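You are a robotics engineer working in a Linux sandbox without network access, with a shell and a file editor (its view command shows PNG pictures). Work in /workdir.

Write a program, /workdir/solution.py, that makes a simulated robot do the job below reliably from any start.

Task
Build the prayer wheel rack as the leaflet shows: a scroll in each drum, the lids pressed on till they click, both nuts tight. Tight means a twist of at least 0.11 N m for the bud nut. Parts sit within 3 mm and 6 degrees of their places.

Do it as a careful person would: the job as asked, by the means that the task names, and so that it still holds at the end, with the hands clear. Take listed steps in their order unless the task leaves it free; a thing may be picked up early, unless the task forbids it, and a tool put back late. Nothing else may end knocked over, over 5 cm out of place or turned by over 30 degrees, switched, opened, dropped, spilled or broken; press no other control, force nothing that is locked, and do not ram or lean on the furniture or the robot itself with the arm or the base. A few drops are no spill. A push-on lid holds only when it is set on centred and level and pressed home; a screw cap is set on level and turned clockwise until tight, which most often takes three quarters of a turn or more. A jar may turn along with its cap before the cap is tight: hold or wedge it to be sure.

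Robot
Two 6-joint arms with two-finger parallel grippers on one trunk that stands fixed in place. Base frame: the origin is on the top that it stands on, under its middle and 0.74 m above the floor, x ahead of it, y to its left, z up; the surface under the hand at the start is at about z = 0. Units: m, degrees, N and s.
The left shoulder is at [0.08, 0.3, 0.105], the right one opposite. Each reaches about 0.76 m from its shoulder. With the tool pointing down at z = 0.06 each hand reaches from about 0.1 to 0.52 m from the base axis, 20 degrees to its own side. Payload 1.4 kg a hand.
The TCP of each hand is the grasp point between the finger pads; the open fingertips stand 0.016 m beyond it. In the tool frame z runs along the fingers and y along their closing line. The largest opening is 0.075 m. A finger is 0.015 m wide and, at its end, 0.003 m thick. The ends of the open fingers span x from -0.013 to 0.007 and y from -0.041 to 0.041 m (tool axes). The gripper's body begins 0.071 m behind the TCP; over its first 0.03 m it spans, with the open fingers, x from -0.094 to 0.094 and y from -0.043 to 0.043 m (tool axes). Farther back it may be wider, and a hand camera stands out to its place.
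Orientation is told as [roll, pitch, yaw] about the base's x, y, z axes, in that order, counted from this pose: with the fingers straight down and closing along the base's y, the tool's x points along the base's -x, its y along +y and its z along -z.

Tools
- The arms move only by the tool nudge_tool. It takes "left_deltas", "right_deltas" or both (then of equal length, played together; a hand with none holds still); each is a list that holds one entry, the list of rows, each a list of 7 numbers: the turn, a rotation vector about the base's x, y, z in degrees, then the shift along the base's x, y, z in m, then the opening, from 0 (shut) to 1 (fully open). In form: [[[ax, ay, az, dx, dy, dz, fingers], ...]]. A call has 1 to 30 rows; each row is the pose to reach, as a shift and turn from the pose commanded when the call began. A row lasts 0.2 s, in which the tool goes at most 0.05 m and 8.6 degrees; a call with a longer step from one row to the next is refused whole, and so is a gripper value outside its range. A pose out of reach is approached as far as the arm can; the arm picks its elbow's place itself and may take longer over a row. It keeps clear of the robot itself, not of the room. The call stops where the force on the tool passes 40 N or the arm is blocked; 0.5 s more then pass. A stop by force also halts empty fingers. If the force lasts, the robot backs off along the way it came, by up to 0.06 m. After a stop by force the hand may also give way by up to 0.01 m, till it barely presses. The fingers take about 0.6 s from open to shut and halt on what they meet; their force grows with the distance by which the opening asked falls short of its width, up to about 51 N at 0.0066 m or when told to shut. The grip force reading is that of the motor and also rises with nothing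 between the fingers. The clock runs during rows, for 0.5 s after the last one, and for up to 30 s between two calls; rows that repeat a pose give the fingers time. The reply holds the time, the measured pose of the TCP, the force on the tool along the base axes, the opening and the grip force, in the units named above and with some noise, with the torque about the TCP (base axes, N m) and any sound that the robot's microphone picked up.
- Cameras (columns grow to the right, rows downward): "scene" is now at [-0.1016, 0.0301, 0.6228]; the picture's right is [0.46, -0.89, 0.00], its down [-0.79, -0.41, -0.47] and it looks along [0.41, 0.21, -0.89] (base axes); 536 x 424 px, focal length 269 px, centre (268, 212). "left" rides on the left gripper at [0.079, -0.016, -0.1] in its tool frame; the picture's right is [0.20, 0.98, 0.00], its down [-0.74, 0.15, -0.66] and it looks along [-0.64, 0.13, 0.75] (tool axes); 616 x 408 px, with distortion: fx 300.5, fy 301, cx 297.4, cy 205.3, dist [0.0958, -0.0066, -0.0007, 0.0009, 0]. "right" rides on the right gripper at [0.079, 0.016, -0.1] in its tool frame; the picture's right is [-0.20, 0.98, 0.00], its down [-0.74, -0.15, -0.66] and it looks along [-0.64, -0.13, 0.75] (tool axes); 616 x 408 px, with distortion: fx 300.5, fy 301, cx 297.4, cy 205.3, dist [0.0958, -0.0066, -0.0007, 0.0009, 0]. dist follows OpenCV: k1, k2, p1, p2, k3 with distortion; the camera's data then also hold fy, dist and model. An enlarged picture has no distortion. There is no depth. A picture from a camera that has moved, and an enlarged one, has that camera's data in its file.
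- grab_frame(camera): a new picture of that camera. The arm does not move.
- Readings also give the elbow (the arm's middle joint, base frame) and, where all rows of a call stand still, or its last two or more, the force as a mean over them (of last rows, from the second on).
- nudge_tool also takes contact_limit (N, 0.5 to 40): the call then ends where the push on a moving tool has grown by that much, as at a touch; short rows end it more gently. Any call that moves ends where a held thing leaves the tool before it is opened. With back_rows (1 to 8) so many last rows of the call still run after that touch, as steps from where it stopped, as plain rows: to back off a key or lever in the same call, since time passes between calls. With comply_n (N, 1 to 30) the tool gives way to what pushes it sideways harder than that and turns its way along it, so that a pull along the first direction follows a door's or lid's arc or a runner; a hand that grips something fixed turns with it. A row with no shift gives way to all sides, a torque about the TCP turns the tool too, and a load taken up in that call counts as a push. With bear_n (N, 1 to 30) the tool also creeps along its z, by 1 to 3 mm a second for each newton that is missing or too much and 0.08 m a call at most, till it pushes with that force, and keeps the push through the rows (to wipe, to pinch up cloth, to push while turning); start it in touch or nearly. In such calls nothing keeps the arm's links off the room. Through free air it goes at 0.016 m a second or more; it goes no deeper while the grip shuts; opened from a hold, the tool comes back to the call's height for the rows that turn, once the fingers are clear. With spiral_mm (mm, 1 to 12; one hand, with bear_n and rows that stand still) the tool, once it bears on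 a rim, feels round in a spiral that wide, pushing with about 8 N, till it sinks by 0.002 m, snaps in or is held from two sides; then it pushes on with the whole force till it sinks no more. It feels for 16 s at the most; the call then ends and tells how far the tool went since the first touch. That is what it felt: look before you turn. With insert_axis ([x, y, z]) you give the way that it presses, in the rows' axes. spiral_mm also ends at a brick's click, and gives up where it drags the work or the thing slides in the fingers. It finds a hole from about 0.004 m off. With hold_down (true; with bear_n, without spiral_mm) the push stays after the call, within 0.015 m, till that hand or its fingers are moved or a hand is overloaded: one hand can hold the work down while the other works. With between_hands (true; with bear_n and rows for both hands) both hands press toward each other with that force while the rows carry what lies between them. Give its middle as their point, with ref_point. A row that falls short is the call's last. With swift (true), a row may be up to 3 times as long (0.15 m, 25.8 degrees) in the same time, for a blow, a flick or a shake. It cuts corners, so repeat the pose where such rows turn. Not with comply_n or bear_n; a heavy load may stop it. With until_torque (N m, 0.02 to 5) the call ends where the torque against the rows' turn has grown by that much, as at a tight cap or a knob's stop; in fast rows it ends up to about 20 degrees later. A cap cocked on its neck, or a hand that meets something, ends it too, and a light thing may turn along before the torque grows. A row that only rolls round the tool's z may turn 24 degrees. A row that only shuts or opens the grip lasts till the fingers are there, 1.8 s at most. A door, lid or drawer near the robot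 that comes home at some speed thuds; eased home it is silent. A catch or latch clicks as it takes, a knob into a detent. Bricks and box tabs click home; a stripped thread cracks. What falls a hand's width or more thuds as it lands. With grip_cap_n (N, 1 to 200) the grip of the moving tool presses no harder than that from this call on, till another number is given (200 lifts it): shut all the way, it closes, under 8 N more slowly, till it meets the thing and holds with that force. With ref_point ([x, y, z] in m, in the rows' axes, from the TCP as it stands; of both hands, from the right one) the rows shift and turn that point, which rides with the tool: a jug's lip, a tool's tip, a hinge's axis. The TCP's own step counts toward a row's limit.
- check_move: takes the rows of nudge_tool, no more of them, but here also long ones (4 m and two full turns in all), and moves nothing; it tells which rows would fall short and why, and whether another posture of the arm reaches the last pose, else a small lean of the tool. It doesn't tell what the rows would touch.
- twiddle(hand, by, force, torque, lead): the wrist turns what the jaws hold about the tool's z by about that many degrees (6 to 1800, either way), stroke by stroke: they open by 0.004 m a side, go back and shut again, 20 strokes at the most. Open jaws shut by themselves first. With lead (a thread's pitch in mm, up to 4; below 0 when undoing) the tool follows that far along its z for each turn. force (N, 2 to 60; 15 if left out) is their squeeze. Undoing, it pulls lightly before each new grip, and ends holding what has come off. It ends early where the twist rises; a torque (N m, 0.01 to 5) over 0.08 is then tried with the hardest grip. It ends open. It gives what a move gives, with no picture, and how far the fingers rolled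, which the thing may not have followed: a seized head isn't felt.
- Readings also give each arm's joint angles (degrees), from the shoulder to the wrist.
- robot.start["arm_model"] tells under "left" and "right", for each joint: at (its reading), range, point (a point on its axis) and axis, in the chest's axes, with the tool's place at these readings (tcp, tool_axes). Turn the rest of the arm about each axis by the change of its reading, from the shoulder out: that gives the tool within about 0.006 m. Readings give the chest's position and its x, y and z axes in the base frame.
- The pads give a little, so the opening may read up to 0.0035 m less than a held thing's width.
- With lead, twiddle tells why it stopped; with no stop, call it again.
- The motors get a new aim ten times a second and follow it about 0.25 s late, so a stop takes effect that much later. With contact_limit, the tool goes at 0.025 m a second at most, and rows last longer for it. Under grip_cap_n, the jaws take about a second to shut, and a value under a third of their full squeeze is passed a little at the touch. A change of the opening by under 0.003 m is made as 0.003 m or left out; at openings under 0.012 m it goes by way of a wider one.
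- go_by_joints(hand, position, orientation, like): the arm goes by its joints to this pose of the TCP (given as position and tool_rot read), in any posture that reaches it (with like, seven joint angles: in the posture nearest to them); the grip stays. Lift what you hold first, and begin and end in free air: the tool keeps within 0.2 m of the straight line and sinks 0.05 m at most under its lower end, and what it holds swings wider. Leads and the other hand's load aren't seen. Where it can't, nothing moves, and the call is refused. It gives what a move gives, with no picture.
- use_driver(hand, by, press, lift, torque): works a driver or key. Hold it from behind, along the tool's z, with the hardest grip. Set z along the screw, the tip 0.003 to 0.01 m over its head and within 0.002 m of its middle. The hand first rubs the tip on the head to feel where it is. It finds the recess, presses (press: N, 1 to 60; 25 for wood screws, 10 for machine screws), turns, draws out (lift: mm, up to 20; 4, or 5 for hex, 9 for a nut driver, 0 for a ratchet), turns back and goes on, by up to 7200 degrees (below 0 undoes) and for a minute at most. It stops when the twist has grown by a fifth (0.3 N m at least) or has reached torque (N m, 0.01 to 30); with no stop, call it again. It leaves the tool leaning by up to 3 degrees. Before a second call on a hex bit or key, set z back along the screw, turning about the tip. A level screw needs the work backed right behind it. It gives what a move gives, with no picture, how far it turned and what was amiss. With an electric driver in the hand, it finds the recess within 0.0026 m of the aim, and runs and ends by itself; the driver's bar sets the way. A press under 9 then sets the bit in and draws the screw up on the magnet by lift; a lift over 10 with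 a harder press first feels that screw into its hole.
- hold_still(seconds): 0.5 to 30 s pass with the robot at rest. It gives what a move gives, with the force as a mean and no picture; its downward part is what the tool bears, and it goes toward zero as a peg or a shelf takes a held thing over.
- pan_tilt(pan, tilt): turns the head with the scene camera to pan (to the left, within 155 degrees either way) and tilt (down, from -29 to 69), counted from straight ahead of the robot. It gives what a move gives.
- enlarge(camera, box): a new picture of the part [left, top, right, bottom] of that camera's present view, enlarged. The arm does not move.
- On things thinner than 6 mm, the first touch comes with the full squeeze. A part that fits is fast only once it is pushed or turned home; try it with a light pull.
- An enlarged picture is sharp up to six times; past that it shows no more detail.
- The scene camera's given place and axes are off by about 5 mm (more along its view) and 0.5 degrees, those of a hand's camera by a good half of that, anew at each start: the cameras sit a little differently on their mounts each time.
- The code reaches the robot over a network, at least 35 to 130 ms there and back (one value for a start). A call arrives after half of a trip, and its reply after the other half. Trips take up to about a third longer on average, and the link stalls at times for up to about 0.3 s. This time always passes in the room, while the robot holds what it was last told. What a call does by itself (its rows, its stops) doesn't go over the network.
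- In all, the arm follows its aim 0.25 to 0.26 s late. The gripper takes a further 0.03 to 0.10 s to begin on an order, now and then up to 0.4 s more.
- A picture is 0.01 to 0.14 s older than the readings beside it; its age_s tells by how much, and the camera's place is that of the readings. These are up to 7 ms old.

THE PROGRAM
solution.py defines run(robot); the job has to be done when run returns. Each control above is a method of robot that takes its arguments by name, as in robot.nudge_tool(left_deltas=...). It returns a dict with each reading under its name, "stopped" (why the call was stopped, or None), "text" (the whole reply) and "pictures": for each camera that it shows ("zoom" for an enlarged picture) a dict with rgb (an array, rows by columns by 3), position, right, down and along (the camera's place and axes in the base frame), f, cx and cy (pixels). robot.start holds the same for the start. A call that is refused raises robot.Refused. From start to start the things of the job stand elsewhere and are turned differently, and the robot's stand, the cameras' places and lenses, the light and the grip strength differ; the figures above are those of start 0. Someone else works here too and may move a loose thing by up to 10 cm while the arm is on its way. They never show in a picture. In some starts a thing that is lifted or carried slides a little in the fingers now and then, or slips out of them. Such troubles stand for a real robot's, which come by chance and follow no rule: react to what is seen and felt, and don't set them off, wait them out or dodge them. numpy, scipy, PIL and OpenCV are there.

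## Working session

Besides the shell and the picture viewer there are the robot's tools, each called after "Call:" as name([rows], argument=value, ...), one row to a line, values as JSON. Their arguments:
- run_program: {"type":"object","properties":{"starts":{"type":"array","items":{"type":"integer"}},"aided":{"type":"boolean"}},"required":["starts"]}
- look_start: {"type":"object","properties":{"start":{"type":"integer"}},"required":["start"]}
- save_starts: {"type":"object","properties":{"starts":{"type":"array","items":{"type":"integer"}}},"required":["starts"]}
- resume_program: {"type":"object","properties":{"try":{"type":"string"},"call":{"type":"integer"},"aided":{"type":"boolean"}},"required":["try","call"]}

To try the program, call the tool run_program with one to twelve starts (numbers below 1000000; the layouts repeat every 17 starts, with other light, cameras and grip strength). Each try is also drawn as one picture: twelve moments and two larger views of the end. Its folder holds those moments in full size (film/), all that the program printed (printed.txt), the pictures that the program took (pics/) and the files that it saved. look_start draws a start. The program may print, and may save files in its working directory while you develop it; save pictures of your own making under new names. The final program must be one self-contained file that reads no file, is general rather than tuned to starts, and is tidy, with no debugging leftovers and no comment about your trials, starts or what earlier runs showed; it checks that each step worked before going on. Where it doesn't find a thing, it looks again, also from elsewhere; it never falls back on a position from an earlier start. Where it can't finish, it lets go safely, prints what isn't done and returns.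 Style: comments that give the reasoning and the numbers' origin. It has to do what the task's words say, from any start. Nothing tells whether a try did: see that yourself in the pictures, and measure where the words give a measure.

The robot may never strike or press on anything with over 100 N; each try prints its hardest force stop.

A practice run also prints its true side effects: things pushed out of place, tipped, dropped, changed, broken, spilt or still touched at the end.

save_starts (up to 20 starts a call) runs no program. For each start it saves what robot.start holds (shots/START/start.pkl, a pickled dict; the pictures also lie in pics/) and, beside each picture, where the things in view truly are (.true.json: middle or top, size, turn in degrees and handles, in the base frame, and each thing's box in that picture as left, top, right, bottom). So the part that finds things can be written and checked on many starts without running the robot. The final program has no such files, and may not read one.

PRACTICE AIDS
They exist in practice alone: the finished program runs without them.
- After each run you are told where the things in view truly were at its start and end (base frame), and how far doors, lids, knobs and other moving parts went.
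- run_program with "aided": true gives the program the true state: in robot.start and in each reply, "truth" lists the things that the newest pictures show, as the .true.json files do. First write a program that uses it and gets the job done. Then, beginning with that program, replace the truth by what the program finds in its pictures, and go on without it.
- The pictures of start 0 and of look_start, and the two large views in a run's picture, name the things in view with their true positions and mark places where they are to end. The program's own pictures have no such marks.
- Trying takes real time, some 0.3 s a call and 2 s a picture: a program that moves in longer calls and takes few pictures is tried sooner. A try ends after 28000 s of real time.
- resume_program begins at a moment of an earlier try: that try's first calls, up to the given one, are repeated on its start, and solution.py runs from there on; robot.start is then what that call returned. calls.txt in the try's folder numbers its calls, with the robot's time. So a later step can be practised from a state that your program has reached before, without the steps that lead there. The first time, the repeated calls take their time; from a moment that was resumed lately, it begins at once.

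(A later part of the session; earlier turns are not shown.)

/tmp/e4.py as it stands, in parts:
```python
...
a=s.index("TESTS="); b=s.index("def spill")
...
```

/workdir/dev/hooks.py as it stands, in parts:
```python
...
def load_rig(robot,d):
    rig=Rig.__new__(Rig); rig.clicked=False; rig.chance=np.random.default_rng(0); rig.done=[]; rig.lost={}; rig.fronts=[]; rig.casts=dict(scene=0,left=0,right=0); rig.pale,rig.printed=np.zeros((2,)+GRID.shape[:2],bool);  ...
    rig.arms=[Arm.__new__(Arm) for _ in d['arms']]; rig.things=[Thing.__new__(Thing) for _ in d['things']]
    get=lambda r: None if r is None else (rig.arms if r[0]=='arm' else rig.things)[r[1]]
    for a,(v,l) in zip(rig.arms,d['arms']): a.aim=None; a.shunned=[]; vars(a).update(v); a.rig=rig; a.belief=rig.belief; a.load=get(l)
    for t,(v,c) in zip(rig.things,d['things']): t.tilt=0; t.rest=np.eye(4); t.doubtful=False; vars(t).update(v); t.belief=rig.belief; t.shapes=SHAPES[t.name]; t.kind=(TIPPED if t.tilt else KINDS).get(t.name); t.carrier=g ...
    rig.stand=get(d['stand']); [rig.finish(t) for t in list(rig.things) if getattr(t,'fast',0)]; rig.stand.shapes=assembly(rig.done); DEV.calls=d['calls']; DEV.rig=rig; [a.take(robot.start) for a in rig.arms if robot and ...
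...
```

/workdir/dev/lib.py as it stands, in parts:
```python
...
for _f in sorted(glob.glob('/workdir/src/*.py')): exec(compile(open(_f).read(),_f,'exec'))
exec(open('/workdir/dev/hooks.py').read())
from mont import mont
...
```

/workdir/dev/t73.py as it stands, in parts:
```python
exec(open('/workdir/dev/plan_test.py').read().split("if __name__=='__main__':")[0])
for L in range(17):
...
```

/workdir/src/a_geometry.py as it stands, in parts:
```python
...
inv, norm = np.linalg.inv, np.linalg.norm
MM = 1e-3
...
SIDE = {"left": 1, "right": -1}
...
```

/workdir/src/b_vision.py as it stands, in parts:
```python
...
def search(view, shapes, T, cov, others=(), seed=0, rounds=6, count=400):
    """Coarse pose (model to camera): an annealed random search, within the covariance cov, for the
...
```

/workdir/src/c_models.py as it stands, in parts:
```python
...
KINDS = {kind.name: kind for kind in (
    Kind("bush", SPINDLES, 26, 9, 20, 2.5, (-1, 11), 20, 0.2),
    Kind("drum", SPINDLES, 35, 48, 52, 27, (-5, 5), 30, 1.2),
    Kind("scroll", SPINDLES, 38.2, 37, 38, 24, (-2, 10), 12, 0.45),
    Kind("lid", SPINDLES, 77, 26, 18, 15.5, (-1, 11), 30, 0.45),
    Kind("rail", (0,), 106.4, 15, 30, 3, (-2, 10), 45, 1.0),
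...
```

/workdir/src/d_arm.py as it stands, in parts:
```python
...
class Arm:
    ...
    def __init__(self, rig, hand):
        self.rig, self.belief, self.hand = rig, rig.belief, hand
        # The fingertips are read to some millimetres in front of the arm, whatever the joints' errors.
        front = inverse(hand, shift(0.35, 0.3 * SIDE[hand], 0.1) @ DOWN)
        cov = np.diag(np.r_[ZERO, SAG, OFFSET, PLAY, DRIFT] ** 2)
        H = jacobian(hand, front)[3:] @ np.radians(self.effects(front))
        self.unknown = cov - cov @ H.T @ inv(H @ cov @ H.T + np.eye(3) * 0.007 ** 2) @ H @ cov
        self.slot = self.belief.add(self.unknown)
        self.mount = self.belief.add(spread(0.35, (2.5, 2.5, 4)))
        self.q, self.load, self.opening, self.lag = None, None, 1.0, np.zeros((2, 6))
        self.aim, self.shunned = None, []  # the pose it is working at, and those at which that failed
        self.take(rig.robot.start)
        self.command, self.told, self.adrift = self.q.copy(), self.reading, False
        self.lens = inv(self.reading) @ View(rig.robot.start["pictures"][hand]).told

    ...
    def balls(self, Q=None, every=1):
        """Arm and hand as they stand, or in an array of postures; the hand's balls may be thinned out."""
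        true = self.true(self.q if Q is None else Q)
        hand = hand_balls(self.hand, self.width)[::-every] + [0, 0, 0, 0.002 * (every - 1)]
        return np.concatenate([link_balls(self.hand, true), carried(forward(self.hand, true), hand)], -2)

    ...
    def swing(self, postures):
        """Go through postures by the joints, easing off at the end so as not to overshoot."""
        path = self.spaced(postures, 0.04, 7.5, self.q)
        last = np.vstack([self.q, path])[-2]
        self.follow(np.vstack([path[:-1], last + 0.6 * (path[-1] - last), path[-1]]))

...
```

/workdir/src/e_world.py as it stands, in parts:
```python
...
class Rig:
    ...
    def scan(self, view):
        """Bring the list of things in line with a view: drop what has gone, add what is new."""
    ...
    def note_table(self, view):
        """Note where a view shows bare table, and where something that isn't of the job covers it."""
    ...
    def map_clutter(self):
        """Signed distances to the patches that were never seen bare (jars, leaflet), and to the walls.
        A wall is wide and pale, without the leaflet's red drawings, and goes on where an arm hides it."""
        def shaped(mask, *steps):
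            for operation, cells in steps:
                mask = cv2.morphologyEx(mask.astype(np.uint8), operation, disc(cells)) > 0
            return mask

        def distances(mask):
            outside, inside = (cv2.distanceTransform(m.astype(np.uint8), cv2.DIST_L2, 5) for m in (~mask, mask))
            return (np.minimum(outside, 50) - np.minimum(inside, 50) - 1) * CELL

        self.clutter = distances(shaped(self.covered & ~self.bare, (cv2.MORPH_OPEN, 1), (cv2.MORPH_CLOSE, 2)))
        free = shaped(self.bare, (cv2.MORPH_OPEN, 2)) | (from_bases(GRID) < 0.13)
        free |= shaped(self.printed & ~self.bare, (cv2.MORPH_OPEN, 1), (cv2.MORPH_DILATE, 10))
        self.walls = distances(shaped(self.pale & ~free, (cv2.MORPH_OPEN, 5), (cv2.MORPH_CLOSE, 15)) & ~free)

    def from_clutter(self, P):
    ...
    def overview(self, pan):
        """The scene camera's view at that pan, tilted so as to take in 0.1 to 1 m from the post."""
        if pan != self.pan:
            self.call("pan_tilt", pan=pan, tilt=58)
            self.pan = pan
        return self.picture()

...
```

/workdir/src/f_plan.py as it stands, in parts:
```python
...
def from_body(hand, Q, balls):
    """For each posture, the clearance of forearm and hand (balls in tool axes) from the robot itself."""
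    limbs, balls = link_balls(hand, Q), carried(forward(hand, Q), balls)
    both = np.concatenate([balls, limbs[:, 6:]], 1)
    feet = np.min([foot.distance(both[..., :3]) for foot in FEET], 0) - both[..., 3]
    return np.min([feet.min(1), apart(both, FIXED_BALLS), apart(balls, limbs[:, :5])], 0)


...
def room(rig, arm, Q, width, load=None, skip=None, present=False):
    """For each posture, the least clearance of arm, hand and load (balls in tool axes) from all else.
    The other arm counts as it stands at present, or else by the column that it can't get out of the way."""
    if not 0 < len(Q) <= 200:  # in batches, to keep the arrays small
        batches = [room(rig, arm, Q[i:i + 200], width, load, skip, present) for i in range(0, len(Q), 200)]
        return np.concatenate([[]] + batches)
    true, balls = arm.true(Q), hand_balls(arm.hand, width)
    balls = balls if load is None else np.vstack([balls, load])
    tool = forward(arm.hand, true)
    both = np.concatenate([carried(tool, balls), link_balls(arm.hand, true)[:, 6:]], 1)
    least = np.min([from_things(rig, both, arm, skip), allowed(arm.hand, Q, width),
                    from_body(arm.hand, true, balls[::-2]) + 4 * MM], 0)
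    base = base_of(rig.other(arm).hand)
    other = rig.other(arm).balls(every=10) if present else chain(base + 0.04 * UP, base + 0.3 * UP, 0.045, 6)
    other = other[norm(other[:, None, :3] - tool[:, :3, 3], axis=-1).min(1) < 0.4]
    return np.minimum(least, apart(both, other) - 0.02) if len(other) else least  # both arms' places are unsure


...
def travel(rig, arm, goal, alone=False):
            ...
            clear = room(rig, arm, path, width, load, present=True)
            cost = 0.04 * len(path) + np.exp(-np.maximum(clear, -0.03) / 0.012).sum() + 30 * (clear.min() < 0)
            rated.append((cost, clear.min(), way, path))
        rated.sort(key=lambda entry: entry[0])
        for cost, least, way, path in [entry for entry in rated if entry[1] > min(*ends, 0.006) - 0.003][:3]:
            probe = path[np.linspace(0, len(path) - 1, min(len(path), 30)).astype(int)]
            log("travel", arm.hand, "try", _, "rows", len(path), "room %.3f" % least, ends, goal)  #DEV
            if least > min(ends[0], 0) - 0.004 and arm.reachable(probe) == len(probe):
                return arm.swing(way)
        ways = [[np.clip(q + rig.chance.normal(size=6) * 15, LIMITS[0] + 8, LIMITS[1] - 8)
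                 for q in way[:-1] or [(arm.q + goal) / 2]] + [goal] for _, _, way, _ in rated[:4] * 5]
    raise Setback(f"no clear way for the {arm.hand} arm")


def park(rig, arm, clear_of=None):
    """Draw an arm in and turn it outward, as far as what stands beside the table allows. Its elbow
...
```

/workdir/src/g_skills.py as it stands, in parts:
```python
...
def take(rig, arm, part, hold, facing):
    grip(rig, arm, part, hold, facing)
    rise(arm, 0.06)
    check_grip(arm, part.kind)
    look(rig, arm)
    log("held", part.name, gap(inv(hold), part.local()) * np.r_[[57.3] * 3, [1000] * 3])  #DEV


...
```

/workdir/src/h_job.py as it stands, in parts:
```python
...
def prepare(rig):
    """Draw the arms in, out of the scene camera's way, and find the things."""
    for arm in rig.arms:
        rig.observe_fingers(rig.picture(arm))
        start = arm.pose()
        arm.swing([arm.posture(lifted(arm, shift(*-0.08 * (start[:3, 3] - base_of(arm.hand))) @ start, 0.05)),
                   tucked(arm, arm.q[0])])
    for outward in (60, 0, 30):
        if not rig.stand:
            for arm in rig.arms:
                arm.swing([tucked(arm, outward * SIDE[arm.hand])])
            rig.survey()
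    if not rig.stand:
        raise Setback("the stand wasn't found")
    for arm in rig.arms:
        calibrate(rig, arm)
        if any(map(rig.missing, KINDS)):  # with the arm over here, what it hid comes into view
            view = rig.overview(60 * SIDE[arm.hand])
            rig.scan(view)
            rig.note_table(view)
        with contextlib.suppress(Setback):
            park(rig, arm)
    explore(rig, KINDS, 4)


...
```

View /tmp/o.png

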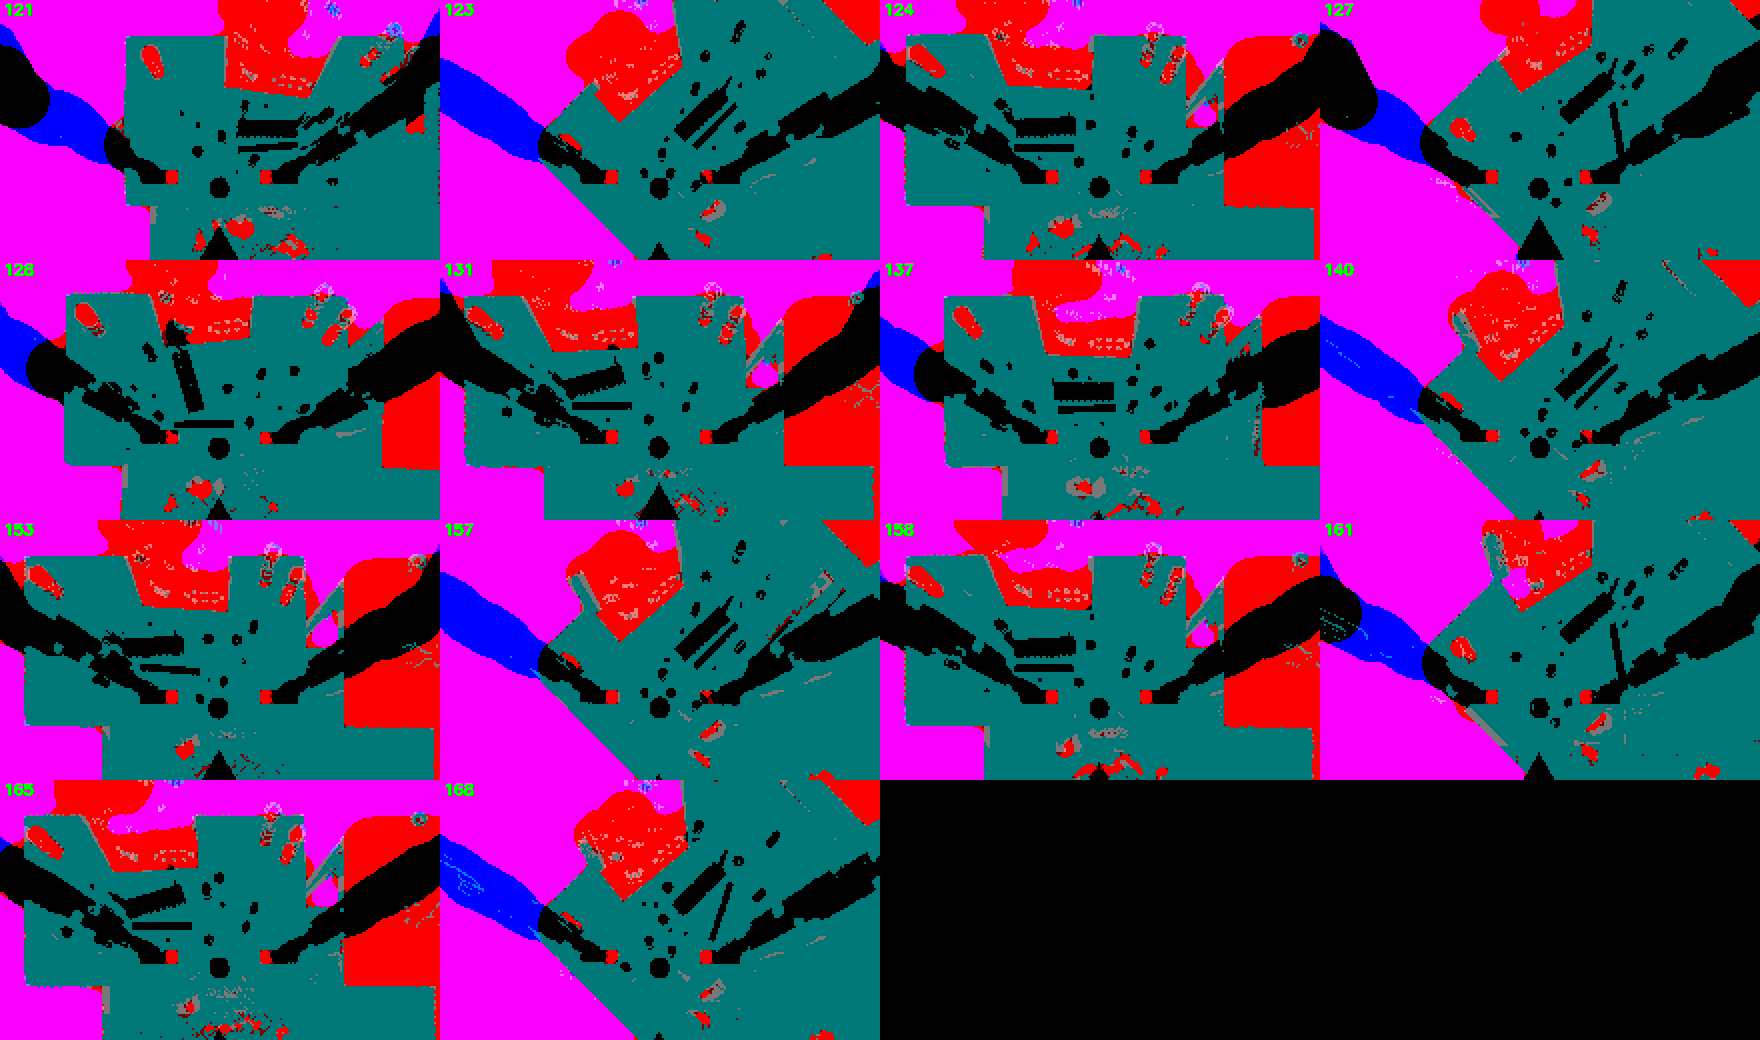

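```bash
cd /workdir; grep -h "SETBACK" runs/02[5-8]_*/log.txt | cut -c13- | sed 's/[0-9.]\+/N/g' | cut -c1-150 | sort | uniq -c | sort -rn | head -30
```

```text
     16 SETBACK no clear way for the left arm 
     13 SETBACK go_by_joints was refused: it found no way there; nothing moved 
     10 SETBACK the drum isn't seen in the fingers 
      9 SETBACK no arm can get at the drum that has fallen over 
      7 SETBACK the left arm stopped: stopped in row N (left hand): the arm was blocked (forearm on something outside); the commanded pose is now the measured
      7 SETBACK no nut is to be found 
      6 SETBACK no arm can get at the nut that has fallen over 
      6 SETBACK no arm can get at the lid that has fallen over 
      5 SETBACK the left arm stopped: stopped in row N (left hand): the held thing left the tool; the commanded pose is now the measured one 
      5 SETBACK the drum isn't seen where it was 
      3 SETBACK the scroll isn't seen where it was 
      3 SETBACK the right hand doesn't come to rest at the stand 
      3 SETBACK the nut lies another way up than it seemed from afar 
      3 SETBACK the nut didn't go onto the tip 
      3 SETBACK the lid isn't made out from close by 
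      2 SETBACK the right hand doesn't come to rest at the drum 
      2 SETBACK the right arm stopped: stopped in row N (right hand): the held thing left the tool; the commanded pose is now the measured one 
      2 SETBACK the right arm fell short 
      2 SETBACK the nut can't be put on as it is held 
      2 SETBACK the lid isn't seen where it was 
      2 SETBACK the left arm stopped: stopped in row N (left hand): the force on the tool passed its limit at N N (the readings are from after the stop); the 
      1 SETBACK the scroll isn't where the move was planned 
      1 SETBACK the scroll didn't go onto the tip 
      1 SETBACK the right hand doesn't come to rest at the scroll 
      1 SETBACK the right hand doesn't come to rest at the nut 
      1 SETBACK the nut sticks above the rail 
      1 SETBACK the nut isn't where the move was planned 
      1 SETBACK the left hand doesn't come to rest at the rail 
      1 SETBACK the left hand doesn't come to rest at the lid 
      1 SETBACK the left arm stopped: stopped in row N (right hand): the arm was blocked; the commanded pose is now the measured one 
```

```bash
cd /workdir; grep -n "SETBACK" runs/028_start168/log.txt | cut -c1-170; echo; grep -n "SETBACK" runs/028_start157/log.txt | cut -c1-170;  echo; grep -n "SETBACK" runs/028_start158/log.txt | cut -c1-170
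```

```text
558: 455  357.4 SETBACK the left arm stopped: stopped in row 5 (left hand): the force on the tool passed its limit at 40 N (the readings are from after the stop); the com
576: 505  385.6 SETBACK the left arm stopped: stopped in row 6 (left hand): the arm was blocked (forearm on something outside); the commanded pose is now the measured one
589: 552  408.1 SETBACK the left arm stopped: stopped in row 6 (left hand): the arm was blocked (forearm on something outside); the commanded pose is now the measured one
649: 648  457.4 SETBACK the right hand doesn't come to rest at the scroll 
663: 699  486.9 SETBACK the left arm stopped: stopped in row 6 (left hand): the arm was blocked (forearm on something outside); the commanded pose is now the measured one
737: 801  545.2 SETBACK the right hand doesn't come to rest at the stand 
827: 918  622.9 SETBACK the left arm stopped: stopped in row 5 (left hand): the force on the tool passed its limit at 40 N (the readings are from after the stop); the com
845: 969  650.7 SETBACK the left arm stopped: stopped in row 6 (left hand): the arm was blocked (forearm on something outside); the commanded pose is now the measured one
858:1017  672.7 SETBACK the left arm stopped: stopped in row 6 (left hand): the arm was blocked (forearm on something outside); the commanded pose is now the measured one
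871:1064  694.5 SETBACK the left arm stopped: stopped in row 6 (left hand): the arm was blocked (forearm on something outside); the commanded pose is now the measured one
884:1111  718.9 SETBACK the left arm stopped: stopped in row 6 (left hand): the arm was blocked (forearm on something outside); the commanded pose is now the measured one

401: 293  245.1 SETBACK the left arm stopped: stopped in row 7 (left hand): the held thing left the tool; the commanded pose is now the measured one 
545: 411  346.6 SETBACK the right hand doesn't come to rest at the drum 
604: 459  390.0 SETBACK the right hand doesn't come to rest at the drum 
657: 502  431.2 SETBACK the drum isn't seen in the fingers 
673: 520  448.4 SETBACK the drum isn't seen in the fingers 
1145: 883  734.6 SETBACK the right arm stopped: stopped in row 6 (right hand): the held thing left the tool; the commanded pose is now the measured one 
1189: 925  772.1 SETBACK the left hand doesn't come to rest at the rail 

472: 388  348.1 SETBACK the left arm stopped: stopped in row 6 (left hand): the held thing left the tool; the commanded pose is now the measured one 
769: 663  568.7 SETBACK the left arm stopped: stopped in row 6 (left hand): the held thing left the tool; the commanded pose is now the measured one 
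1011: 904  765.4 SETBACK the right hand doesn't come to rest at the nut 
1680:1574 1443.6 SETBACK the nut sticks above the rail 
```

```bash
cd /workdir; cat > /tmp/e.py <<'EOF'
import sys; sys.path.insert(0,'/workdir/dev'); from ed import *
sub('e_world','''        self.walls = distances(shaped(self.pale & ~free, (cv2.MORPH_OPEN, 5), (cv2.MORPH_CLOSE, 15)) & ~free)
''','''        wide = shaped(self.pale & ~free, (cv2.MORPH_OPEN, 5))
        labels = cv2.connectedComponents(np.pad(wide, 3, constant_values=True).astype(np.uint8))[1]
        self.walls = distances(shaped(labels[3:-3, 3:-3] == labels[0, 0], (cv2.MORPH_CLOSE, 15)) & ~free)
''')
sub('e_world','''        A wall is wide and pale, without the leaflet's red drawings, and goes on where an arm hides it."""''',
'''        A wall is wide and pale, reaches to the map's border, has none of the leaflet's red drawings,
        and goes on where an arm hides it."""''')
sub('h_job','''        if any(map(rig.missing, KINDS)):  # with the arm over here, what it hid comes into view
            view = rig.overview(60 * SIDE[arm.hand])
            rig.scan(view)
            rig.note_table(view)
''','''        view = rig.overview(60 * SIDE[arm.hand])  # with the arm over here, what it hid comes into view
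        rig.scan(view)
        rig.note_table(view)
''')
sub('f_plan','''                return arm.swing(way)
''','''                try:
                    return arm.swing(way)
                except Setback as trouble:
                    if re.search("blocked|force", str(trouble)):  # something that isn't on the map is just ahead
                        arm.bumps.append(path[norm(path - arm.q, axis=1).argmin():][:3][-1])
                    raise
''')
sub('f_plan','''                    from_body(arm.hand, true, balls[::-2]) + 4 * MM], 0)
''','''                    from_body(arm.hand, true, balls[::-2]) + 4 * MM]
                   + [3 * MM * (norm(Q - bump, axis=1) - 10) for bump in arm.bumps], 0)
''')
sub('d_arm','''        self.take(rig.robot.start)
''','''        self.bumps = []  # postures in which it has met something
        self.take(rig.robot.start)
''')
sub('/workdir/dev/hooks.py','a.aim=None; a.shunned=[];','a.aim=None; a.shunned=[]; a.bumps=[];')
EOF
python /tmp/e.py; cd dev; OMP_NUM_THREADS=1 python t76.py | cut -c1-200
```

```text
121 ['left 0.017 call 887 ball 25 at [0.19 0.53 0.3 ]', 'right 0.209 call 189 ball 27 at [ 0.46 -0.27  0.12]']
123 ['left 0.010 call 192 ball 25 at [0.15 0.55 0.28]', 'right 0.205 call 379 ball 25 at [0.13 0.26 0.17]']
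124 ['left 0.112 call 169 ball 25 at [0.04 0.56 0.1 ]', 'right 0.332 call 161 ball 25 at [ 0.24 -0.5   0.29]']
127 ['left -0.025 call 83 ball 25 at [0.14 0.56 0.29]', 'right 0.194 call 301 ball 25 at [-0.12 -0.05  0.16]']
128 ['left 0.021 call 160 ball 25 at [-0.05  0.52  0.15]', 'right 0.324 call 705 ball 27 at [ 0.38 -0.43  0.21]']
131 ['left 0.101 call 2651 ball 32 at [0.05 0.85 0.19]', 'right 0.272 call 2763 ball 25 at [ 0.28 -0.51  0.22]']
137 ['left 0.114 call 51 ball 6 at [-0.05  0.34  0.39]', 'right 0.175 call 1083 ball 25 at [ 0.47 -0.19  0.14]']
140 ['left -0.007 call 554 ball 5 at [-0.03  0.37  0.33]', 'right 0.261 call 719 ball 27 at [ 0.49 -0.04  0.11]']
153 ['left 0.151 call 269 ball 25 at [0.08 0.58 0.12]', 'right 0.308 call 928 ball 25 at [ 0.24 -0.51  0.29]']
157 ['left 0.010 call 933 ball 25 at [0.15 0.55 0.28]', 'right 0.169 call 806 ball 32 at [ 0.65 -0.19  0.17]']
158 ['left 0.109 call 137 ball 25 at [0.03 0.56 0.12]', 'right 0.189 call 906 ball 27 at [0.5  0.   0.26]']
161 ['left -0.037 call 999 ball 25 at [0.14 0.56 0.29]', 'right 0.201 call 341 ball 25 at [-0.13 -0.06  0.14]']
165 ['left 0.151 call 504 ball 23 at [0.19 0.8  0.21]', 'right 0.273 call 576 ball 25 at [ 0.24 -0.5   0.29]']
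168 ['left -0.042 call 455 ball 25 at [0.18 0.61 0.29]', 'right 0.130 call 363 ball 57 at [ 0.69 -0.2   0.07]']
```

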